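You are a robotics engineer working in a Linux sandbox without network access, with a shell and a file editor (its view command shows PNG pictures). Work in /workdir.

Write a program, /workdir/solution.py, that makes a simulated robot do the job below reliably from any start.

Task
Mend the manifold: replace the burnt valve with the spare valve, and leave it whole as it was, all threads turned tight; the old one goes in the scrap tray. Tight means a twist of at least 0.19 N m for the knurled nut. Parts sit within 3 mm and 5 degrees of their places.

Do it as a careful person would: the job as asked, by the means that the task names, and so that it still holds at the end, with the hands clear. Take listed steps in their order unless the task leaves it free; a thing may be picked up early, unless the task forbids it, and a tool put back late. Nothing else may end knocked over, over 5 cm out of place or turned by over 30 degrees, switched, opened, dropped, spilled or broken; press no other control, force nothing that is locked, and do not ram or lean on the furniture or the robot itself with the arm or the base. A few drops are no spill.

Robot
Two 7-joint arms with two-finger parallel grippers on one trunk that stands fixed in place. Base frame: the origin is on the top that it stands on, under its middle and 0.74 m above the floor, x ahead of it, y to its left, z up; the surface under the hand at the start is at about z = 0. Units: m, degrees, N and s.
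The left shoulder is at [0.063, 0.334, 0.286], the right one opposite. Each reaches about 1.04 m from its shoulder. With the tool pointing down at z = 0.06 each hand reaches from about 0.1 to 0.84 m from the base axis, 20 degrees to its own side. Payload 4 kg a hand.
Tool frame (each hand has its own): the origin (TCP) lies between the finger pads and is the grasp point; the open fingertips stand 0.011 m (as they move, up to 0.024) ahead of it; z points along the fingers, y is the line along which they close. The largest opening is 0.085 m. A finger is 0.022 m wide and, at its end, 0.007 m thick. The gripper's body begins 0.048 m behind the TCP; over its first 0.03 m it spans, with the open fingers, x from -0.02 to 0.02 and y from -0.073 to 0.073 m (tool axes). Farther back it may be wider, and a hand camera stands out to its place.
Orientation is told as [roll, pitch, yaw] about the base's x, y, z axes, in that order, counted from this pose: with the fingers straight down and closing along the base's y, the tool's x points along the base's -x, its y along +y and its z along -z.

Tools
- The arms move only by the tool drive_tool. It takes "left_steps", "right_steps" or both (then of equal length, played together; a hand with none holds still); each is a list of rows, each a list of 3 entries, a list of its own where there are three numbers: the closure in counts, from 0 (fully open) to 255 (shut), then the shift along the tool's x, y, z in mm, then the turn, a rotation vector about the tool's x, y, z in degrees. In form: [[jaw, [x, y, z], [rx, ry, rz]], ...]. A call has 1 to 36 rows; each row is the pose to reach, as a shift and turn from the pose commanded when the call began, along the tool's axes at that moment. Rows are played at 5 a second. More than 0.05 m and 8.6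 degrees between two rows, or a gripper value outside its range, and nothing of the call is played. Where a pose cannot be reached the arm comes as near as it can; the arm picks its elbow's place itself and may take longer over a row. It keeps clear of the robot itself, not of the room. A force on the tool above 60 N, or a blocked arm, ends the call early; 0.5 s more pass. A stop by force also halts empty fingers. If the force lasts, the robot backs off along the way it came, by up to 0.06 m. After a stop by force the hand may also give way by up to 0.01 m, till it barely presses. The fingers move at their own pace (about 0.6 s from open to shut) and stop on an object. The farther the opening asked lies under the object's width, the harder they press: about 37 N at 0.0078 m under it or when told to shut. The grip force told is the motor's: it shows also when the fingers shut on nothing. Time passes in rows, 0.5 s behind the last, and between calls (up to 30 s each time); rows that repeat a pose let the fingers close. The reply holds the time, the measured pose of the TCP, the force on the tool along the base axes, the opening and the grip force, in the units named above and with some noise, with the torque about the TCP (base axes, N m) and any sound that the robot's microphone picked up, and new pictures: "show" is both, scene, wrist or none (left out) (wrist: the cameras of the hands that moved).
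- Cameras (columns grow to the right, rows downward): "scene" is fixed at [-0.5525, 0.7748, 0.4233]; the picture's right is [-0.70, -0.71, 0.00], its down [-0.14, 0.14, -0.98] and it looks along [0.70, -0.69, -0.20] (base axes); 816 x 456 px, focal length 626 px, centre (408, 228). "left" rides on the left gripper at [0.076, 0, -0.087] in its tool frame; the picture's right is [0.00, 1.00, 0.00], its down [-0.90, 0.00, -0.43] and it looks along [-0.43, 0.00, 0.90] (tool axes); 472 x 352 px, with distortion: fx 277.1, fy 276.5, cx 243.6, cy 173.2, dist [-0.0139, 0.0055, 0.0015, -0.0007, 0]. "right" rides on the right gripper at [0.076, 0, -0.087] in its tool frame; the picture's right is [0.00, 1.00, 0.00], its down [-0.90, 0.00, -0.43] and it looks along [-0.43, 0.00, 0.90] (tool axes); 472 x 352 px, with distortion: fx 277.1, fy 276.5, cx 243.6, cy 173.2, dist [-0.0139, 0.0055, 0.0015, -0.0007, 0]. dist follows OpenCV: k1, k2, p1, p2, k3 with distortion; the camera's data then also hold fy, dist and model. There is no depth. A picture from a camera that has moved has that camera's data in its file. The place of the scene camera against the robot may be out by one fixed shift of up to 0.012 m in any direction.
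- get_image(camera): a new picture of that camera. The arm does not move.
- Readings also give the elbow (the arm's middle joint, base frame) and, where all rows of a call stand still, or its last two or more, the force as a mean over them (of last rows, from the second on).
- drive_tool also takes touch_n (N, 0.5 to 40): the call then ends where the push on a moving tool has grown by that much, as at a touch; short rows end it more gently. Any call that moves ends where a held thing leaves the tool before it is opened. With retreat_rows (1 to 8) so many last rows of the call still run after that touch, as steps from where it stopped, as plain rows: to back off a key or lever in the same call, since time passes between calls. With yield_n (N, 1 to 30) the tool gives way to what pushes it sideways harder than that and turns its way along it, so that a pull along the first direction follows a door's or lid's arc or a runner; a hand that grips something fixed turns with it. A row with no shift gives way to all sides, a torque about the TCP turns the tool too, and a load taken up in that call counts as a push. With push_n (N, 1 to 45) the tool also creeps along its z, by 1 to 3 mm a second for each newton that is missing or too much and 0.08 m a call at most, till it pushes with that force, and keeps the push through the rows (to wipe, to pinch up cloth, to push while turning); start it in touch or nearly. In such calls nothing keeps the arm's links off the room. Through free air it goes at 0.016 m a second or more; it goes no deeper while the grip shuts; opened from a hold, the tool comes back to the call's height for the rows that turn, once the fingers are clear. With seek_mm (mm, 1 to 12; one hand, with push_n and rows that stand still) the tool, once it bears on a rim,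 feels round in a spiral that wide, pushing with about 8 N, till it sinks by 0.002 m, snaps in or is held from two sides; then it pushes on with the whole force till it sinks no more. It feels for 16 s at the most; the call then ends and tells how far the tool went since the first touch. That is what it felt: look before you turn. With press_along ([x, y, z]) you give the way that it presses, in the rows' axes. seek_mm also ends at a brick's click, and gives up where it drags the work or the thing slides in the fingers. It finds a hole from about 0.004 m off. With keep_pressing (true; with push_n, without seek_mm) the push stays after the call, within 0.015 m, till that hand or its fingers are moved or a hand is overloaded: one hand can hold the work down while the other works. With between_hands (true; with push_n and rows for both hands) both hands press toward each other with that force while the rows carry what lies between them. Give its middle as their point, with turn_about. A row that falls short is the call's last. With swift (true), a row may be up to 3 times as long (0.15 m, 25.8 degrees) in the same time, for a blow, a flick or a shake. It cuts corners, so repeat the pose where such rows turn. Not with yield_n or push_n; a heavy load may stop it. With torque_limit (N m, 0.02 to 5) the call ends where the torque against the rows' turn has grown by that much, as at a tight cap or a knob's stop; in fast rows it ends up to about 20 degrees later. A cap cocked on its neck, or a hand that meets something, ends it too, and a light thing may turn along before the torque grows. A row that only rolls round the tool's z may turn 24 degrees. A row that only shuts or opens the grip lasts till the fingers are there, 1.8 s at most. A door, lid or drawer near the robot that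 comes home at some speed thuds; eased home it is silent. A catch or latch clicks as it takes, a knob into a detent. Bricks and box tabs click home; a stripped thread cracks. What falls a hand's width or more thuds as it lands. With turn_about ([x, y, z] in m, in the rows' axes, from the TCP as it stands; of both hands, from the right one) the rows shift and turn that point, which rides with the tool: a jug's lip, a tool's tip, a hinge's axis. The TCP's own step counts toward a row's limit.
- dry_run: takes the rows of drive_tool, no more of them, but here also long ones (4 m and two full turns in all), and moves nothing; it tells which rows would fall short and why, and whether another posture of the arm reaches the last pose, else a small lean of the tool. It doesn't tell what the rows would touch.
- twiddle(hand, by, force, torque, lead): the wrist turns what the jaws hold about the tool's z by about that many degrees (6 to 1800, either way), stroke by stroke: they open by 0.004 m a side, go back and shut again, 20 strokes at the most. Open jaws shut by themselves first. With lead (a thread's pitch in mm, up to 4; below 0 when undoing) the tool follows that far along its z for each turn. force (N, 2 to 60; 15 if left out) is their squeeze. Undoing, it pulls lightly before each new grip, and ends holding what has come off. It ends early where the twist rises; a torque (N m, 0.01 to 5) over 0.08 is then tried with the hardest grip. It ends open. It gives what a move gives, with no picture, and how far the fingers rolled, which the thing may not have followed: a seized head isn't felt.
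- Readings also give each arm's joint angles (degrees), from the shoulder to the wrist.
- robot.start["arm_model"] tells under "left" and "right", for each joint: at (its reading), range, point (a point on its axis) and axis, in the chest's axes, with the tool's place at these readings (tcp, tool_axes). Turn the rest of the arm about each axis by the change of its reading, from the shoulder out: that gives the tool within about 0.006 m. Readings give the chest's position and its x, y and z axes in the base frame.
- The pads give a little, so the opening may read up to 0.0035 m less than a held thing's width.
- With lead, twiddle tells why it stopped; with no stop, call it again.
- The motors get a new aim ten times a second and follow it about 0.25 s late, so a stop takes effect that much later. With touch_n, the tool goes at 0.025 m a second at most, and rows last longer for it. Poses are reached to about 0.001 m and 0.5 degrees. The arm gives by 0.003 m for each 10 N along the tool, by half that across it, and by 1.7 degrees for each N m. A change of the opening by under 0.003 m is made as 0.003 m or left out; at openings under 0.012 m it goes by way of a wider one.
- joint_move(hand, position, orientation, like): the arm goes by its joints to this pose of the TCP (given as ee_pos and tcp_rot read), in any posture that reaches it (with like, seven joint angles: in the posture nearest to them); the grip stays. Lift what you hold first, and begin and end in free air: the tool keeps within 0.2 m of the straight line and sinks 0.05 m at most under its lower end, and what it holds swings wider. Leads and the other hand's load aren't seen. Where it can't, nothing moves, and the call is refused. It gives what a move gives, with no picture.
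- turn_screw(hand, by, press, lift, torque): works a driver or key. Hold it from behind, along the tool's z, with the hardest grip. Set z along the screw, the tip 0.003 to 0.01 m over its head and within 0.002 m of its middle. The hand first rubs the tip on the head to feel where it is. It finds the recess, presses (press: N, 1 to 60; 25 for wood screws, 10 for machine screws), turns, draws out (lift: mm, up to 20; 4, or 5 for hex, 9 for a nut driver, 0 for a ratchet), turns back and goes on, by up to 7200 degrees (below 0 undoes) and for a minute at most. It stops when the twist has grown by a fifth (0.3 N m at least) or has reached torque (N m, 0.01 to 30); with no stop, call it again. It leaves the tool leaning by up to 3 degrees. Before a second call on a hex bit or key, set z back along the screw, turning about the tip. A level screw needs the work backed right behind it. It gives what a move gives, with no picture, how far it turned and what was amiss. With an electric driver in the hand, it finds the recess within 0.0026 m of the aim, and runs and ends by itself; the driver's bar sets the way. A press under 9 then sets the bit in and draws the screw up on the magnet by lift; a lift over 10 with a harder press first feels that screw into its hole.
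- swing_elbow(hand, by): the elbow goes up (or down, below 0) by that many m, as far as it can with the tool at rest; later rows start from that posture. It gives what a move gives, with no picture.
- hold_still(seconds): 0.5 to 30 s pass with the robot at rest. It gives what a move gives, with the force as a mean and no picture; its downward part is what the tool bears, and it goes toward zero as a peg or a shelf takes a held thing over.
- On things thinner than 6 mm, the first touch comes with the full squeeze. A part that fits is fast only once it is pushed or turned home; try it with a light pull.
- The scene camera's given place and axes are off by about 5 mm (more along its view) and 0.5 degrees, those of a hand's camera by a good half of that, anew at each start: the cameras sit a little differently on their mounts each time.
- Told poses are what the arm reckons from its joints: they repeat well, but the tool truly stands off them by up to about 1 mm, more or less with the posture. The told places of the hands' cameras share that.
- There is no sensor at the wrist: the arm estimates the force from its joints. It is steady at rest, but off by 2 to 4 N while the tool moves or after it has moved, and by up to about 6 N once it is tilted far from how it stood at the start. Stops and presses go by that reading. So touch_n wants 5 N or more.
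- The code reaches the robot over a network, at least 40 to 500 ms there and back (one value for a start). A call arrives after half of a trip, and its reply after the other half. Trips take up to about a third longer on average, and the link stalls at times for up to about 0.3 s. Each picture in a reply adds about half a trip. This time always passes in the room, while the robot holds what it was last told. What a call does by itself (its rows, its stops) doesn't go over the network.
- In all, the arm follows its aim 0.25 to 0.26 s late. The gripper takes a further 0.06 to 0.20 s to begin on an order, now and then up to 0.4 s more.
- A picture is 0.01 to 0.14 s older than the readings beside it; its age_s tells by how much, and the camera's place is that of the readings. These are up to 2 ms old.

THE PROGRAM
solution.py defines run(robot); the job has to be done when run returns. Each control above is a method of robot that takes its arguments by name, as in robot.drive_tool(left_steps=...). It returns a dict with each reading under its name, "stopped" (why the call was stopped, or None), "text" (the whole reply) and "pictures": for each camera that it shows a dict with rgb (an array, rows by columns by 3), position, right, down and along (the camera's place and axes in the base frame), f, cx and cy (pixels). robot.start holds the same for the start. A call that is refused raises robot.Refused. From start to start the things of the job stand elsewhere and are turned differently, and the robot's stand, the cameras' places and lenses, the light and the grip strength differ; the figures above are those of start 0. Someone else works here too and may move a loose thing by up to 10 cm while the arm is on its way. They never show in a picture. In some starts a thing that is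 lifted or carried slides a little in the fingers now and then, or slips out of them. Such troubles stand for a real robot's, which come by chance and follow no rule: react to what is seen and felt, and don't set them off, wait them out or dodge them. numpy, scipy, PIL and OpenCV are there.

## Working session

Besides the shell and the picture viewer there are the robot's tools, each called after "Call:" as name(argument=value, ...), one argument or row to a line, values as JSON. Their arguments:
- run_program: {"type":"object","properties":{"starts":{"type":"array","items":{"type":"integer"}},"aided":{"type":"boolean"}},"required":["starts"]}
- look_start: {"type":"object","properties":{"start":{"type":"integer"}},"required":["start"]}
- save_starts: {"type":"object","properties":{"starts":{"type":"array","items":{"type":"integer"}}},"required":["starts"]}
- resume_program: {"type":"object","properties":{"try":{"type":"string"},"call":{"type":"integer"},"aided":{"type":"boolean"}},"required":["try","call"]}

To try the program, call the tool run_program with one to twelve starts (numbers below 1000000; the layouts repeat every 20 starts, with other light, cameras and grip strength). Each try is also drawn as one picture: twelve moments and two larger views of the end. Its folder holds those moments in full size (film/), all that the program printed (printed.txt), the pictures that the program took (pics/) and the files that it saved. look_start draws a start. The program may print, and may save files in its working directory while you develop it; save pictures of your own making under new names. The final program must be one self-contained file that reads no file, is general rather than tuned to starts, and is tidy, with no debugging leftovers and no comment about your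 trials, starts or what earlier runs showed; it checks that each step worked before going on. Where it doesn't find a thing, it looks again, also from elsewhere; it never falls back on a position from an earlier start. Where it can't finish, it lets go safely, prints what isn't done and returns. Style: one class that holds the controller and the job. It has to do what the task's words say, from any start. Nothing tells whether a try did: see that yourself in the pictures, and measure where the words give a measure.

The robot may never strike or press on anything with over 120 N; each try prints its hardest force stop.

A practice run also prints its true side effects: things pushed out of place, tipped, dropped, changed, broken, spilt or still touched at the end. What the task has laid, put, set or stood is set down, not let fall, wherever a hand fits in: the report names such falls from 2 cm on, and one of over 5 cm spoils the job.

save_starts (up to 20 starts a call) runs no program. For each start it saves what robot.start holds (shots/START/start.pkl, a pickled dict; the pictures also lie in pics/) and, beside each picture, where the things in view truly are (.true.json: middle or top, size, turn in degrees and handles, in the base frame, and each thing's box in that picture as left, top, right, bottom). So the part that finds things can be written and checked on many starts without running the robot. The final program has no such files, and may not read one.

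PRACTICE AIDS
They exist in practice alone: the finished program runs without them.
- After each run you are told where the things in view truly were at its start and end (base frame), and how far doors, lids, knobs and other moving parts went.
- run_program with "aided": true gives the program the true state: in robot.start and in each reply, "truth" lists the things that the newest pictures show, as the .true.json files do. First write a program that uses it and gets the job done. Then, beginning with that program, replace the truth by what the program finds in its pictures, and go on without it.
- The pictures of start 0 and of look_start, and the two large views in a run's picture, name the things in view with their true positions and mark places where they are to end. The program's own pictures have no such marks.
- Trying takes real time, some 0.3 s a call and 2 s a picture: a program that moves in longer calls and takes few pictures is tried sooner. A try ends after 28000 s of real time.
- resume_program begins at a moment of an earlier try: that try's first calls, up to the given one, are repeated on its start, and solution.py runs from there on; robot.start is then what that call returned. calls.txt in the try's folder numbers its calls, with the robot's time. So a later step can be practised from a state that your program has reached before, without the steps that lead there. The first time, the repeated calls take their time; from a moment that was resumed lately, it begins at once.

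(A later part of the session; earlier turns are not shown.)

```bash
cd /workdir && ls && ls old && wc -l src/*.py && cat build.sh ev.sh sl.sh
```

```text
a1.py
a2.py
a3.py
a4.py
a5.py
a6.py
a7.py
aid.py
b1.py
b10.py
b11.py
b12.py
b13.py
b14.py
b15.py
b16.py
b2.py
b3.py
b4.py
b5.py
b6.py
b7.py
b8.py
b9.py
base.py
build.sh
c2.py
colstat.py
crop.py
e1.py
e2.py
e3.py
e4.py
e5.py
ed.py
ev.sh
final.py
geo.py
lg.py
mont.py
mv.py
old
p1.py
p2.py
p3.py
p4.py
p5.py
pics
runs
shots
sl.sh
solution.py
src
st.py
start0
t1.py
t2.py
t3.py
t4.py
tj.py
tv.py
tw.py
v
x1.py
x2.py
x3.py
x4.py
x5.py
x6.py
final028.py
src010
src013
src018
src025
src028
  194 src/a_head.py
  231 src/b_motion.py
  252 src/c_vision.py
  408 src/d_find.py
  438 src/e_job.py
   77 src/z_dev.py
 1600 total
#!/bin/bash
cd /workdir; cat src/a_head.py src/b_motion.py src/c_vision.py src/d_find.py src/e_job.py > final.py
if [ "$1" = final ]; then cp final.py solution.py; else cat final.py src/z_dev.py $2 > solution.py; fi
python3 -c "import solution"
#!/bin/bash
# events only, with call numbers
awk -v a=$2 -v b=$3 '/^[0-9]/{n=$1;next} n>=a&&n<=b{print n,$0}' runs/$1/log.txt | sed -E 's/ +/ /g; s/, /,/g; s/ dyaw 0.0//; s/ (valve|plate|nut|cover)//' | cut -c1-${4:-130}
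#!/bin/bash
# sl.sh run from to : compact log
awk -v a=$2 -v b=$3 '/^[0-9]/{n=$1} n>=a&&n<=b' runs/$1/log.txt | sed -E 's/F \[[^]]*\] //; s/\{.show.: .wrist.\}/PIC/; s/, /,/g; s/every row is in reach/ok/' | cut -c1-${4:-150}
```

```bash
cd /workdir && cat src/a_head.py src/b_motion.py
```

```text
"""Mends the valve manifold: takes the stack apart, swaps the burnt valve for the spare, and rebuilds it.

Poses are 4 x 4 matrices in the base frame. A hand's frame has its origin at the TCP, z pointing back up
the fingers and the camera on its -x side. A plate's frame has its origin on its underside, midway between
the rod holes, and x pointing to its fittings. Lengths are in metres and angles in degrees.
"""
from itertools import chain, product
from types import SimpleNamespace as Record

import cv2
import numpy as np
from numpy.linalg import inv, norm
from scipy.optimize import least_squares
from scipy.spatial.transform import Rotation

TOOL_AXES = np.diag([-1.0, 1.0, -1.0])

# Labels for pixels: HIDDEN lies behind the hand, and KNOWN belongs to a thing that is not being sought.
TABLE, GREY, DARK, BLUE, GREEN, BROWN, BRASS, RED, HIDDEN, KNOWN = range(10)
MIXED = 8               # expected of a surface that has several colours
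LIKENESS = np.array([  # rows: the colour expected; columns: the label seen
    [1.0, 0.1, 0.2, 0.0, 0.0, 0.5, 0.0, 0.7, 0.6, 1.0],
    [0.0, 1.0, 0.3, 0.0, 0.0, 0.0, 0.0, 0.0, 0.4, 0.4],
    [0.0, 0.3, 1.0, 0.4, 0.4, 0.3, 0.0, 0.0, 0.4, 0.4],
    [0.0, 0.0, 0.2, 1.0, 0.0, 0.0, 0.0, 0.0, 0.4, 0.4],
    [0.0, 0.0, 0.2, 0.0, 1.0, 0.0, 0.0, 0.0, 0.4, 0.4],
    [0.0, 0.0, 0.4, 0.0, 0.0, 1.0, 0.7, 0.2, 0.4, 0.4],
    [0.0, 0.0, 0.1, 0.0, 0.0, 0.5, 1.0, 0.0, 0.4, 0.4],
    [0.0, 0.0, 0.1, 0.0, 0.0, 0.2, 0.0, 1.0, 0.4, 0.4],
    [0.0, 0.9, 0.9, 1.0, 0.3, 1.0, 0.9, 0.1, 0.4, 0.4]])

# The manifold, in the frame of its foot; the stack is listed from the bottom up.
ROD_OFFSET = 0.028
ROD_TIP = 0.124
STACK_FOOT = 0.028
PLATE_PITCH = 0.017
COVER_TOP = 0.112
TRAY_FLOOR = 0.004
SEATED = 0.0035         # how near to its seat a part on the rods must be seen
SCRAP, SPARE, COVER, TRAY = "burnt valve", "spare valve", "end cover", "scrap tray"
STACK = ("lower valve", SCRAP, "feed plate", "grey valve", COVER)
NUTS = {"first nut": ROD_OFFSET, "second nut": -ROD_OFFSET}
THREAD_PITCH = 0.001
THREAD_START = 0.118    # where a nut's underside rests on the rod before it is turned
TIGHT = 0.35            # N m, with a good margin over the twist asked for
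TIGHT_ENOUGH = 0.26     # N m, for fingers that slip on the knurl before that

# The robot.
SHOULDERS = {"left": np.array([0.06, 0.33, 0.286]), "right": np.array([0.06, -0.33, 0.286])}
OTHER = {"left": "right", "right": "left"}
WRIST = 0.31            # from the TCP back to the wrist's centre
FINGERTIP = 0.0225      # from the TCP to the tips of the fingers while they hold a part
SPREAD = 0.016          # how much wider than a part the fingers open to take it
CARRY = 0.18            # the TCP's height over the table's things
HIGH = 0.36             # and over anything tall
STROKE = 240            # how far the hand turns a nut before it takes a new grip
JAW_OPENINGS, JAW_COUNTS = (0, 0.0184, 0.0312, 0.0524, 0.0684, 0.0853), (255, 200, 160, 100, 50, 0)
LEVEL_POSTURE = [20, 30, 20, 130, -95, 100, 158]    # joint angles for a level hand that points at the other
CELL = 0.004            # the size of a cell in the map of the table
GRID_X, GRID_Y = np.arange(-0.1, 0.8, CELL), np.arange(-0.85, 0.85, CELL)
# High places from which a hand looks over the table: the arm, x, y and the heading.
POSTS = [("right", 0.28, -0.6, 90), ("left", 0.38, 0.22, 90), ("left", 0.28, 0.06, 90), ("left", 0.28, -0.12, 90),
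         ("left", 0.26, -0.28, 90), ("left", 0.46, -0.1, 150), ("left", 0.46, 0.3, 180), ("left", 0.3, 0.1, 230),
         ("right", 0.46, -0.5, 150), ("right", 0.36, -0.3, 270), ("left", 0.3, 0.55, 90)]


def pose(xyz=(0.0, 0.0, 0.0), yaw=0.0, pitch=0.0, roll=0.0):
    frame = np.eye(4)
    frame[:3, :3] = Rotation.from_euler("xyz", [roll, pitch, yaw], degrees=True).as_matrix()
    frame[:3, 3] = xyz
    return frame


def twist(vector):
    """The pose of a shift followed by a rotation vector."""
    frame = pose(vector[:3])
    frame[:3, :3] = Rotation.from_rotvec(vector[3:], degrees=True).as_matrix()
    return frame


def turn_of(frame):
    return Rotation.from_matrix(frame[:3, :3]).as_rotvec(degrees=True)


def heading(frame):
    return np.degrees(np.arctan2(-frame[0, 1], frame[1, 1]))


def tilt(frame):
    return np.degrees(np.arccos(np.clip(frame[2, 2], -1, 1)))


def wrapped(angle):
    return (angle + 180) % 360 - 180


def placed(frame, points):
    return points @ frame[:3, :3].T + frame[:3, 3]


def raised(frame, by):
    return pose((0, 0, by)) @ frame


def backed(hand, height):
    """One or many poses of a hand drawn up, and back as far as it leans, until the TCP is at that height."""
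    drawn = hand.copy()
    drawn[..., :2, 3] += hand[..., :2, 2] * (height - hand[..., 2:3, 3])
    drawn[..., 2, 3] = height
    return drawn


def apart(first, second):
    """The distance and the angle between two poses."""
    return norm(first[:3, 3] - second[:3, 3]), norm(turn_of(inv(first) @ second))


def circle(radius, count, z=0.0):
    angles = np.linspace(0, 2 * np.pi, count, endpoint=False)
    return np.stack([radius * np.cos(angles), radius * np.sin(angles), np.full(count, z)], axis=1)


def block(x0, x1, half_width, z0, z1, colour, y=0.0, contrast=1.0):
    """An upright prism; contrast is how surely its edges show in a picture."""
    outline = [(x0, y - half_width), (x1, y - half_width), (x1, y + half_width), (x0, y + half_width)]
    return Record(outline=np.array(outline), z0=z0, z1=z1, colour=colour, contrast=contrast)


def disc(x, radius, z0, z1, colour, contrast=1.0):
    return Record(outline=circle(radius, 20)[:, :2] + (x, 0), z0=z0, z1=z1, colour=colour, contrast=contrast)


def moved(prisms, x, z):
    return [Record(**{**vars(p), "outline": p.outline + (x, 0), "z0": p.z0 + z, "z1": p.z1 + z}) for p in prisms]


def plate(colour, coil=None, fittings=()):
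    """A plate of the stack as prisms, its body first. Prisms without height are holes."""
    foot, top = (0.001, 0.017) if fittings else (0, 0.0156)
    prisms = [block(-0.042, 0.042, 0.021, foot, top, colour)]
    prisms += [disc(x, 0.00355, z, z, None) for x in (-ROD_OFFSET, ROD_OFFSET) for z in (foot, top)]
    if fittings:
        prisms += [disc(x, 0.0056, top, top + 0.0007, DARK) for x in (-0.0132, 0, 0.0132)]
        prisms += [block(-0.019, 0.019, 0.006, 0, foot, None, contrast=0)]
        prisms += [block(0.042, 0.054, 0.005, 0.004, 0.014, MIXED, y, contrast=0) for y in fittings]
    if coil:
        prisms += [block(-0.0717, -0.042, 0.0168, 0.0016, 0.0151, coil),
                   block(-0.075, -0.0717, 0.006, 0.005, 0.011, None, contrast=0)]
    return prisms


def corners_of(prisms):
    return np.array([(*xy, z) for prism in prisms for xy in prism.outline for z in (prism.z0, prism.z1)])


def middle_of(name, frame):
    """The middle of a thing's body."""
    return placed(frame, corners_of(SHAPES[name][:1])).mean(axis=0)


def lying(name, turn):
    """A thing's pose when it lies at the origin, turned over by that angle: a nut about y, a plate about x."""
    frame = pose(pitch=turn) @ pose((0, 0, -0.0118)) if name in NUTS else pose(roll=turn) @ pose((0, 0, -0.0085))
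    return raised(frame, -placed(frame, corners_of(SHAPES[name]))[:, 2].min())


def turned_over(name, frame):
    """The quarter turn by which a part in that pose lies turned over."""
    return max(QUARTER_TURNS, key=lambda turn: lying(name, turn)[2, :3] @ frame[2, :3])


QUARTER_TURNS = (0, 180, 90, -90)
MEETING = {"left": pose((0.33, 0.1, HIGH), 90), "right": pose((0.33, -0.1, HIGH), 270)}
TWO_FITTINGS = (-0.009, 0.009)

NUT = [disc(0, 0.0134, 0.0066, 0.0169, BRASS), disc(0, 0.007, 0, 0.0066, BRASS, contrast=0.3),
       disc(0, 0.0033, 0.0169, 0.0169, None), disc(0, 0.0033, 0, 0, None)]
FOOT = [block(-0.0737, 0.0737, 0.044, 0, 0.009, GREY), block(-0.042, 0.042, 0.021, 0.009, STACK_FOOT, DARK)]
SHAPES = {
    "lower valve": plate(GREY, DARK, TWO_FITTINGS),
    "grey valve": plate(GREY, DARK, TWO_FITTINGS),
    SPARE: plate(BLUE, DARK, TWO_FITTINGS),
    SCRAP: plate(MIXED, BROWN, TWO_FITTINGS),
    "feed plate": plate(GREEN, None, (0.0,)),
    COVER: plate(GREY),
    "first nut": NUT,
    "second nut": NUT,
    TRAY: [block(-0.0895, 0.0895, 0.0545, 0, 0.03, RED, contrast=0.2),
           block(-0.0895, 0.0895, 0.0545, 0.029, 0.03, None)],
    "foot": FOOT + [disc(x, 0.003, STACK_FOOT, ROD_TIP, GREY) for x in NUTS.values()],
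}
SHAPES["manifold"] = (
    FOOT + [p for level, name in enumerate(STACK) for p in moved(SHAPES[name], 0, STACK_FOOT + level * PLATE_PITCH)]
    + [p for x in NUTS.values() for p in moved(NUT, x, COVER_TOP)])


class ManifoldMender:
    """The controller and the job. A step that goes amiss raises RuntimeError and is then tried anew."""

    def __init__(self, robot):
        self.robot = robot
        self.reply = robot.start
        self.side = "left"
        self.aims = {side: self.pose_in(robot.start, side) for side in SHOULDERS}
        self.jaws = {side: 0 for side in SHOULDERS}
        self.mounts = {side: np.eye(4) for side in SHOULDERS}   # each camera's error of place
        self.tints = {}                                         # the table's colour in each camera
        self.models = {name: self.build_model(prisms) for name, prisms in SHAPES.items()}
        self.cells = np.stack(np.meshgrid(GRID_X, GRID_Y, [0.0], indexing="ij"), axis=-1)[:, :, 0]
        self.ground = np.zeros(self.cells.shape[:2], bool)      # the cells seen to be table
        self.places = {}                                        # where each thing was last seen or put
        self.seats = {}                                         # where each part belongs on the manifold
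        self.fallen = set()                                     # parts that may lie any way up
        self.lost = set()                                       # parts that a search has missed
        self.parked = {name: [] for name in SHAPES}             # where each part has been set down so far
        self.fumbles = 0                                        # grasps that have failed in a row
        self.held = None
        self.grip = None                                        # the held part's pose in the hand's frame
        self.flip = 0                                           # the hand's heading against the manifold's

    # ------------------------------------------------------------------ moving an arm

    @staticmethod
    def pose_in(reply, side):
        roll, pitch, yaw = reply[side + "_tcp_rot"]
        return pose(reply[side + "_ee_pos"], yaw, pitch, roll)

    @property
    def hand(self):
        return self.pose_in(self.reply, self.side)

    @property
    def aim(self):
        return self.aims[self.side]

    @property
    def opening(self):
        return self.reply[self.side + "_opening"]

    @staticmethod
    def jaw_for(opening):
        return round(float(np.interp(opening, JAW_OPENINGS, JAW_COUNTS)))

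    @staticmethod
    def middle_yaw(side, hand):
        """The hand's heading at which the last joint is in the middle of its range."""
        outward = hand[..., :3, 3] + WRIST * hand[..., :3, 2] - SHOULDERS[side]
        return 180 + np.degrees(np.arctan2(outward[..., 1], outward[..., 0]))

    def path(self, start, end, step=0.04, turn=8.0):
        """Poses along a straight way, on which the hand turns through its range and never across its stop."""
        middles = [self.middle_yaw(self.side, frame) for frame in (start, end)]
        yaws = np.array([middle + wrapped(heading(frame) - middle) for middle, frame in zip(middles, (start, end))])
        leans = np.array([turn_of(pose(yaw=-yaw) @ frame) for yaw, frame in zip(yaws, (start, end))])
        places = np.array([start[:3, 3], end[:3, 3]])
        angle = abs(yaws[1] - yaws[0]) + norm(leans[1] - leans[0])
        count = int(np.ceil(max(norm(places[1] - places[0]) / step, angle / turn, 1)))
        mixes = [np.array([1 - share, share]) for share in np.arange(1, count + 1) / count]
        return [pose(mix @ places, mix @ yaws) @ twist(np.r_[0, 0, 0, mix @ leans]) for mix in mixes]

    def rows(self, frames, jaws=None):
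        rows, turn = [], np.zeros(3)
        for frame, jaw in zip(frames, jaws or [self.jaws[self.side]] * len(frames)):
            change = inv(self.aim) @ frame
            previous, turn = turn, turn_of(change)
            if norm(turn - previous) > 180:
                turn = turn * (1 - 360 / norm(turn))
            rows.append([jaw, (TOOL_AXES @ change[:3, 3] * 1000).tolist(), (TOOL_AXES @ turn).tolist()])
        return rows

    def drive(self, frames, jaws=None, **options):
        """Plays poses in one call and keeps track of the pose commanded; tells whether a touch ended it."""
        start, end = self.aim, frames[-1].copy()
        rows = self.rows(frames, jaws)
        self.reply = self.robot.drive_tool(**{self.side + "_steps": rows}, **options)
        self.jaws[self.side] = rows[-1][0]
        stop = self.reply["stopped"] or ""
        touched = "row's line" in stop
        if touched:
            way = end[:3, 3] - start[:3, 3]
            end[:3, 3] = start[:3, 3] + way * ((self.hand - start)[:3, 3] @ way) / (way @ way + 1e-12)
        self.aims[self.side] = self.hand if (stop and not touched) or "push_n" in options else end
        self.check_hold()
        if stop and not options.keys() & {"touch_n", "push_n"}:
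            raise RuntimeError("the arm was stopped: " + stop)
        return bool(stop)

    def settle(self, reply):
        """Takes note of where a call that moves by itself has left the hand."""
        self.reply = reply
        self.aims[self.side] = self.hand
        self.check_hold()

    def check_hold(self):
        if self.held and (self.opening < 0.011 or "left the tool" in (self.reply["stopped"] or "")):
            name, self.held = self.held, None
            self.places[name] = self.hand @ self.grip
            self.fallen.add(name)
            raise RuntimeError(f"the {name} slipped out of the fingers")

    def move(self, target, step=0.04):
        """Goes straight to a pose through free air."""
        for _ in range(3):
            frames = self.path(self.aim, target, step)
            for first in range(0, len(frames), 30):
                self.drive(frames[first:first + 30])
            distance, angle = apart(self.hand, target)
            if distance < 0.0017 and angle < 1:
                return
            self.aims[self.side] = self.hand
        if distance > 0.004 or angle > 2:
            raise RuntimeError("the hand did not get where it was sent")

    def feel_to(self, target, force, step=0.004):
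        """Goes straight towards a pose until something is touched; tells whether anything was."""
        return self.drive(self.path(self.aim, target, step)[:36], touch_n=force)

    def open_to(self, opening):
        self.held = None
        self.drive([self.aim], [self.jaw_for(opening)])

    def close_on(self, name, width):
        self.drive([self.aim], [255])
        if not -0.004 < self.opening - width < 0.002:
            raise RuntimeError(f"the fingers did not close on the {name}")
        self.held, self.grip = name, inv(self.hand) @ self.places[name]
        if name in NUTS:
            self.grip = self.grip @ pose(yaw=heading(inv(self.grip)))

    def rise(self):
        """Draws the hand back to carrying height, and sets it upright if the robot itself is in its way."""
        if self.aim[2, 3] < CARRY - 0.002:
            self.drive(self.path(self.aim, backed(self.aim, CARRY), 0.015 if self.held else 0.03))
            if apart(self.hand, self.aim)[0] > 0.004:
                self.aims[self.side] = self.hand
                self.move(pose((*self.aim[:2, 3], CARRY), heading(self.aim)))

    def aloft(self, hand):
        """The hand set upright over all things, and drawn in as far as the arm's length demands."""
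        high = pose((*hand[:2, 3], max(HIGH, hand[2, 3])), heading(hand))
        *outward, up = high[:3, 3] + (0, 0, WRIST) - SHOULDERS[self.side]
        stretch = np.clip(norm(outward), 0.25, np.sqrt(0.7 ** 2 - up ** 2))
        return pose(np.r_[outward, 0] * (stretch / norm(outward) - 1)) @ high

    def frames_along(self, stations, step, turn):
        legs = zip([self.aim, *stations], stations)
        return [frame for start, end in legs for frame in self.path(start, end, step, turn)]

    def route(self, target, obstacles):
        """Stations on a clear way to a pose at carrying height: straight, with the hand upright, or over everything."""
        points = self.hand_points(self.opening, self.held)
        upright = [pose(frame[:3, 3], heading(frame)) for frame in (self.aim, target)]
        for stations in ([target], [*upright, target]):
            room = self.clearance(np.array(self.frames_along(stations, 0.02, 15)), points, obstacles)
            if room.min() >= max(CELL, min(0.012, room[0], room[-1])):
                return stations
        return [self.aloft(self.aim), self.aloft(target), target]

    def travel(self, target):
        self.rise()
        for station in self.route(target, self.obstacles(self.held)):
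            self.move(station)

    def reaches(self, *stations):
        """Whether the working arm can go through these poses from where it is."""
        frames = self.frames_along(stations, 0.15, 30)
        frames = frames[::-1][::1 + len(frames) // 37][::-1]
        try:
            return "every row is in reach" in self.robot.dry_run(**{self.side + "_steps": self.rows(frames)})["text"]
        except self.robot.Refused:
            return False

    @staticmethod
    def rest_pose(side):
        return next(pose((x, y, HIGH), yaw) for owner, x, y, yaw in POSTS if owner == side)

    def use(self, side):
        """Makes an arm the working one, after the other has gone out of the way."""
        if side == self.side:
            return
        rest = self.rest_pose(self.side)
        self.rise()
        if self.reaches(*self.route(rest, self.obstacles(self.held))):
            self.travel(rest)
        else:
            self.drive(self.path(self.aim, self.aloft(self.aim)))
            self.swing_to(rest)
        self.untwist()
        self.side = side

    def swing_to(self, target, posture=None):
        """Goes by the joints to a pose high in free air, in the posture given or else the plain one, elbow up."""
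        middle, mirror = self.middle_yaw(self.side, target), 1 if self.side == "left" else -1
        plain = [mirror * (180 - middle), 10, 0, 90, 0, 90, mirror * wrapped(middle - heading(target))]
        angles = Rotation.from_matrix(target[:3, :3]).as_euler("xyz", degrees=True)
        try:
            self.settle(self.robot.joint_move(hand=self.side, position=target[:3, 3].tolist(),
                                              orientation=angles.tolist(), like=posture or plain))
        except self.robot.Refused:
            self.move(target)

    def unfold_arms(self):
        """Lifts both hands and brings the arms into their plain posture."""
        for self.side in ("left", "right"):
            if self.aim[2, 3] < HIGH + 0.02:
                self.drive(self.path(self.aim, backed(self.aim, HIGH + 0.02)))
        for self.side in ("right", "left"):
            self.swing_to(self.rest_pose(self.side))

    def untwist(self):
        """Brings the arm back into its plain posture if it has drifted out of it; tells whether it had."""
        if abs(self.reply[self.side + "_joint angles"][2]) < 50 and not self.wound_up():
            return False
        self.rise()
        self.settle(self.robot.swing_elbow(hand=self.side, by=0.3))
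        if self.wound_up():
            self.drive(self.path(self.aim, self.aloft(self.aim)))
        for target in (self.aloft(self.aim), self.rest_pose(self.side), self.rest_pose(self.side)):
            if self.wound_up():
                self.swing_to(target)
        return True

    def wound_up(self):
        joints = self.reply[self.side + "_joint angles"]
        return abs(joints[0]) > 135 or max(abs(joints[2]), abs(joints[4])) > 110 or joints[5] < 0
```

```bash
cd /workdir && cat src/c_vision.py
```

```text
    # ------------------------------------------------------------------ models

    @staticmethod
    def build_model(prisms):
        """Samples a shape's edges and faces, and keeps its solids as half-spaces."""
        up = np.array([0.0, 0.0, 1.0])
        edges, faces, solids = [], [], []
        for prism in prisms:
            corners = np.pad(prism.outline, ((0, 0), (0, 1)))
            sides = np.roll(corners, -1, axis=0) - corners
            lengths = norm(sides, axis=1)
            tangents = sides / lengths[:, None]
            outward = np.cross(tangents, up)
            solid = prism.z1 > prism.z0
            offsets = (outward * corners).sum(axis=1)
            for corner, side, length, tangent, out in zip(corners, sides, lengths, tangents, outward):
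                count = max(1, round(length / 0.003))
                for point in corner + side * (np.arange(count)[:, None] + 0.5) / count:
                    edges.append((*point[:2], prism.z1, *tangent, *up, *(out if solid else -up), prism.contrast))
                    if prism.z1 - prism.z0 > 0.002:
                        edges.append((*point[:2], prism.z0, *tangent, *-up, *out, prism.contrast))
                    if prism.colour and prism.z1 - prism.z0 > 0.005:
                        faces += [(*point[:2], z, *out, prism.colour)
                                  for z in np.linspace(prism.z0, prism.z1, 4)[1:3]]
            if solid:
                solids.append((np.vstack([outward, up, -up]), np.r_[offsets, prism.z1, -prism.z0]))
            if prism.colour:
                low, high = corners.min(axis=0), corners.max(axis=0)
                counts = np.clip(np.round((high - low) / 0.006), 3, 14)
                grid = product(*[low[i] + (high - low)[i] * (np.arange(counts[i]) + 0.5) / counts[i] for i in (0, 1)])
                for x, y in grid:
                    if (outward @ (x, y, 0) < offsets - 0.0015).all():
                        faces += [(x, y, prism.z1, *up, prism.colour), (x, y, prism.z0, *-up, prism.colour)]
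        edges, faces = np.array([edge for edge in edges if edge[12]]), np.array(faces)
        for hole in (p for p in prisms if p.z0 == p.z1):
            middle = np.r_[hole.outline.mean(axis=0), hole.z0]
            faces = faces[norm(faces[:, :3] - middle, axis=1) > 0.005]
        return Record(edges=edges[:, :12].reshape(-1, 4, 3), contrasts=edges[:, 12],
                      points=faces[:, :3], normals=faces[:, 3:6], colours=faces[:, 6].astype(int),
                      solids=solids, corners=corners_of(prisms))

    @staticmethod
    def unobstructed(model, points, eye):
        """Which points of a model the model itself does not hide from an eye given in its frame."""
        seen = np.ones(len(points), bool)
        for normals, offsets in model.solids:
            outside = points @ normals.T - offsets + 0.0001
            rate = (eye - points) @ normals.T
            crossing = -outside / np.where(np.abs(rate) < 1e-12, 1e-12, rate)
            enter = np.where(rate < 0, crossing, 0).max(axis=1)
            leave = np.where(rate >= 0, crossing, 1).min(axis=1)
            seen &= np.maximum(enter, 0) >= leave
        return seen

    # ------------------------------------------------------------------ pictures

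    def make_view(self, side, reply):
        """A hand camera's picture, with every pixel sorted by its colour against the table's."""
        picture = reply["pictures"][side]
        camera = pose(picture["position"])
        camera[:3, :3] = Rotation.from_matrix(
            np.transpose([picture["right"], picture["down"], picture["along"]])).as_matrix()
        view = Record(side=side, camera=camera, hand=self.pose_in(reply, side), lens=picture)
        rgb = np.asarray(picture["rgb"], np.float32)
        logs = np.log(cv2.GaussianBlur(rgb, (0, 0), 0.8) + 8)
        tint = np.dstack([logs.mean(axis=2), logs[..., 0] - logs[..., 1], logs[..., 2] - logs[..., 1]])
        fingers = self.finger_mask(view, reply[side + "_opening"], rgb.shape[:2])
        table = self.table_tint(view, tint, fingers)
        light, red, blue = np.moveaxis(tint - table, 2, 0)
        cool = cv2.GaussianBlur(blue - 0.6 * red, (0, 0), 1.0)
        rules = [(HIDDEN, fingers), (RED, red > 0.9), (GREEN, (red < -0.25) & (blue < -0.1)),
                 (BLUE, blue - red > np.where(light > -1.45, 0.75, 1.25)), (BRASS, (blue < -0.85) & (light > -1.75)),
                 (DARK, light < -1.45), (GREY, cool > 0.05), (BRASS, (rgb[..., 0] > 228) & (light > 0.15)),
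                 (BROWN, cool < -0.2), (TABLE, light > -0.8)]
        view.labels = np.select([test for _, test in rules], [label for label, _ in rules], DARK).astype(np.uint8)
        balanced = cv2.GaussianBlur(rgb, (0, 0), 0.6) / np.exp(table[0] + [table[1], 0, table[2]]).astype(np.float32)
        view.tone = balanced @ np.float32([[1 / 3, 1, -0.6], [1 / 3, -1, -0.6], [1 / 3, 0, 1.2]])
        return view

    def finger_mask(self, view, opening, shape):
        mask = np.zeros(shape, np.uint8)
        inner, outer = opening / 2 - 0.0005, opening / 2 + 0.012
        profile = (inner + 0.004, 0.016), (outer + 0.006, 0.0), (0.075, 0.035), (0.075, 0.07), (0.01, 0.06)
        for sign in (-1, 1):
            pad = [(x, sign * y, z) for x, y, z in product((-0.013, 0.013), (inner, outer), (-0.025, 0.016))]
            links = [(x, sign * y, z) for x in (-0.02, 0.02) for y, z in profile]
            for piece in (pad, links):
                pixels = self.project(view, placed(view.hand, np.array(piece)))
                cv2.fillConvexPoly(mask, cv2.convexHull(np.round(pixels).astype(np.int32)), 1)
        return cv2.dilate(mask, np.ones((5, 5), np.uint8)) > 0

    def table_tint(self, view, tint, fingers):
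        """The table's brightness and tint in this picture: the commonest ones where the table must be."""
        estimate = self.tints.get(view.side)
        if estimate is None:
            ground = np.array(list(product(np.arange(0.1, 0.36, 0.005), np.arange(-0.7, 0.7, 0.005), [0.0])))
            pixels = self.project(view, ground)
            usable = self.sample(~fingers, pixels, False)
            estimate = np.median([self.sample(tint[..., i], pixels, 0)[usable] for i in range(3)], axis=1)
        values = tint[~fingers][::7]
        for _ in range(6):
            alike = (np.abs(values - estimate) < (0.5, 0.03, 0.04)).all(axis=1)
            if alike.sum() > 300:
                estimate = np.median(values[alike], axis=0)
        self.tints.setdefault(view.side, estimate)
        return estimate

    def project(self, view, points, mount=None):
        camera = view.camera @ (self.mounts[view.side] if mount is None else mount)
        x, y, z = np.moveaxis((points - camera[:3, 3]) @ camera[:3, :3], -1, 0)
        x, y = (np.clip(value / np.maximum(z, 1e-4), -3, 3) for value in (x, y))
        lens = view.lens
        k1, k2, p1, p2, k3 = lens.get("dist", np.zeros(5))
        r2 = np.minimum(x * x + y * y, 2)
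        gain = 1 + r2 * (k1 + r2 * (k2 + r2 * k3))
        column = lens["f"] * (x * gain + 2 * p1 * x * y + p2 * (r2 + 2 * x * x)) + lens["cx"]
        row = lens.get("fy", lens["f"]) * (y * gain + p1 * (r2 + 2 * y * y) + 2 * p2 * x * y) + lens["cy"]
        return np.stack([column, row], axis=-1) - 0.5

    @staticmethod
    def sample(image, pixels, outside):
        column, row = np.moveaxis(np.round(pixels).astype(int), -1, 0)
        inside = (column >= 0) & (column < image.shape[1]) & (row >= 0) & (row < image.shape[0])
        return np.where(inside, image[row * inside, column * inside], outside)

    def eye(self, view, frame):
        return (inv(frame) @ view.camera @ self.mounts[view.side])[:3, 3]

    # ------------------------------------------------------------------ fitting models to pictures

    def match_edges(self, view, model, frame, reach):
        """For each visible point of the model's outline, the nearest strong edge across it."""
        eye = self.eye(view, frame)
        points, tangents, first, second = np.moveaxis(model.edges, 1, 0)
        outline = (((eye - points) * first).sum(axis=1) > 0) != (((eye - points) * second).sum(axis=1) > 0)
        outline &= self.sample(view.labels, self.project(view, placed(frame, points)), HIDDEN) != HIDDEN
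        outline[outline] = self.unobstructed(model, points[outline], eye)
        if not outline.any():
            return None
        points = points[outline]
        pixels = self.project(view, placed(frame, points))
        along = self.project(view, placed(frame, points + 0.0005 * tangents[outline])) - pixels
        along /= norm(along, axis=1, keepdims=True) + 1e-9
        across = along[:, ::-1] * (1, -1)
        steps = np.arange(-reach - 1, reach + 1.1, 0.5)
        lines = pixels[:, None] + across[:, None] * steps[:, None]
        profile = sum(cv2.remap(view.tone, np.float32(lines + k * along[:, None]), None, cv2.INTER_LINEAR,
                                borderMode=cv2.BORDER_REPLICATE) for k in (-0.8, 0, 0.8)) / 3
        slope = norm(profile[:, 2:] - profile[:, :-2], axis=2)
        before, here, after = slope[:, :-2], slope[:, 1:-1], slope[:, 2:]
        peaks = np.where((here >= before) & (here > after), here, 0)
        best = np.arange(len(points)), np.argmax(peaks * np.exp(-(steps[2:-2] / reach) ** 2), axis=1)
        bend = np.minimum(before[best] - 2 * here[best] + after[best], -1e-9)
        offsets = steps[2:-2][best[1]] + np.clip(0.25 * (before[best] - after[best]) / bend, -0.25, 0.25)
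        weights = np.clip((peaks[best] - 0.02) / 0.06, 0, 1)
        found = (np.abs(offsets) < max(1, 0.0006 * view.lens["f"] / norm(eye))) & (weights > 0.2)
        return Record(view=view, points=points, across=across, targets=pixels + across * offsets[:, None],
                      weights=weights, hits=found.sum(), misses=model.contrasts[outline] @ ~found)

    def fit(self, views, name, frame, slack, reaches, axes=np.eye(4), calibrate=False):
        """Moves a model until its outline lies on the pictures' edges; gives its pose and how well it fits.

        slack is how far the pose may be out along and about the axes given. With calibrate, the
        camera's seat on its mount is fitted as well.
        """
        model, side = self.models[name], views[0].side
        scale = np.r_[slack, np.repeat([0.004, 0.5], 3) * calibrate]
        free = scale > 0
        mount, into_frame = self.mounts[side], axes[:3, :3].T @ frame[:3, :3]

        def unpack(values):
            change = np.zeros(12)
            change[free] = values * scale[free]
            return frame @ twist((change[:6].reshape(2, 3) @ into_frame).ravel()), mount @ twist(change[6:])

        def misfit(values, matches, soft):
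            trial, seat = unpack(values)
            errors = np.concatenate([
                ((self.project(m.view, placed(trial, m.points), seat) - m.targets) * m.across).sum(axis=1)
                for m in matches])
            weights = np.concatenate([m.weights for m in matches])
            return np.r_[np.sign(errors) * np.sqrt(weights * np.log1p((errors / soft) ** 2)), values]

        values, fitted = np.zeros(free.sum()), frame
        for reach in (*reaches, None):
            matches = [m for m in (self.match_edges(view, model, fitted, reach or 2) for view in views) if m]
            if not matches:
                return Record(frame=fitted, edges=0.0, colours=0.0, score=0.0)
            if reach:
                values = least_squares(misfit, values, args=(matches, reach / 4), xtol=1e-3, ftol=1e-4).x
                fitted, self.mounts[side] = unpack(values)
        hits, misses = np.mean([(m.hits, m.misses) for m in matches], axis=0)
        colours = np.mean([self.colour_match(view, name, fitted) for view in views])
        return Record(frame=fitted, edges=hits / (hits + misses), colours=colours,
                      score=colours + 1.5 * (hits - misses) / len(model.edges))

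    @staticmethod
    def agreement(labels, colours):
        """How well sampled labels (..., points) bear out the colours expected there, from 0 to 1."""
        weights = 1 / np.sqrt(np.bincount(colours)[colours])
        return LIKENESS[colours, labels] @ (weights / weights.sum())

    def colour_match(self, view, name, frame):
        """How well the picture bears out the colours of a model's visible surface."""
        model, eye = self.models[name], self.eye(view, frame)
        facing = ((eye - model.points) * model.normals).sum(axis=1) > 0.5 * norm(eye - model.points, axis=1)
        facing &= self.unobstructed(model, model.points, eye)
        labels = self.sample(view.labels, self.project(view, placed(frame, model.points[facing])), HIDDEN)
        seen = labels < HIDDEN
        if seen.sum() <= 0.5 * len(seen):
            return 0.0
        return self.agreement(labels[seen], model.colours[facing][seen])

    @staticmethod
    def surround(corners):
        """Points on the table all round a thing that lies at the origin."""
        low, high = corners.min(axis=0) - 0.01, corners.max(axis=0) + 0.01
        return np.array([(x, y, 0.006) for x, y in product(*np.linspace(low[:2], high[:2], 8).T)
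                         if x in (low[0], high[0]) or y in (low[1], high[1])])

    def scan(self, view, name, turn, places):
        """Tries a model at every place and heading; gives the few poses whose colours fit best."""
        model, rest = self.models[name], lying(name, turn)
        corners, points = placed(rest, model.corners), placed(rest, model.points)
        on_top = (model.normals @ rest[2, :3] > 0.7) & self.unobstructed(model, model.points, 9 * rest[2, :3])
        shown = on_top & (points[:, 2] > corners[:, 2].max() - 0.04) | (name in NUTS)
        points, colours = points[shown], model.colours[shown]
        common = np.flatnonzero(np.bincount(colours) > 0.15 * len(colours))
        radius = 0.7 * np.abs(points[:, :2]).max(axis=0).min()
        ring = circle(radius, 6, points[:, 2].mean())
        middles = self.sample(view.labels, self.project(view, places[:, None] + ring), HIDDEN)
        places = places[LIKENESS[common].max(axis=0)[middles].mean(axis=1) > 0.6]
        if not len(places):
            return []
        stride, rim = 1 + len(points) // 120, self.surround(corners)
        points, colours = np.vstack([points[::stride], rim]), np.r_[colours[::stride], [TABLE] * len(rim)]
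        yaws = np.arange(0, 1 if name in NUTS and turn in (0, 180) else 360, 10)
        scores = np.array([self.agreement(self.sample(
            view.labels, self.project(view, places[:, None] + placed(pose(yaw=yaw), points)), HIDDEN), colours)
            for yaw in yaws])
        best = []
        count, window = (18, 15) if name in NUTS and len(yaws) > 1 else (3, 45)
        while len(best) < count and scores.max() > 0.6:
            row, column = np.unravel_index(scores.argmax(), scores.shape)
            best.append(pose(places[column], yaws[row]) @ rest)
            scores[np.ix_(np.abs(wrapped(yaws - yaws[row])) < window, norm(places - places[column], axis=1) < 0.02)] = 0
        return best

    def refine(self, view, name, frame, slack, axes=np.eye(4)):
        """Fits a pose that is within about 6 mm to one picture."""
        reach = np.clip(0.006 * view.lens["f"] / norm(self.eye(view, frame)), 4, 14)
        return self.fit([view], name, frame, slack, (reach, 0.6 * reach, max(2, 0.3 * reach), 2), axes)
```

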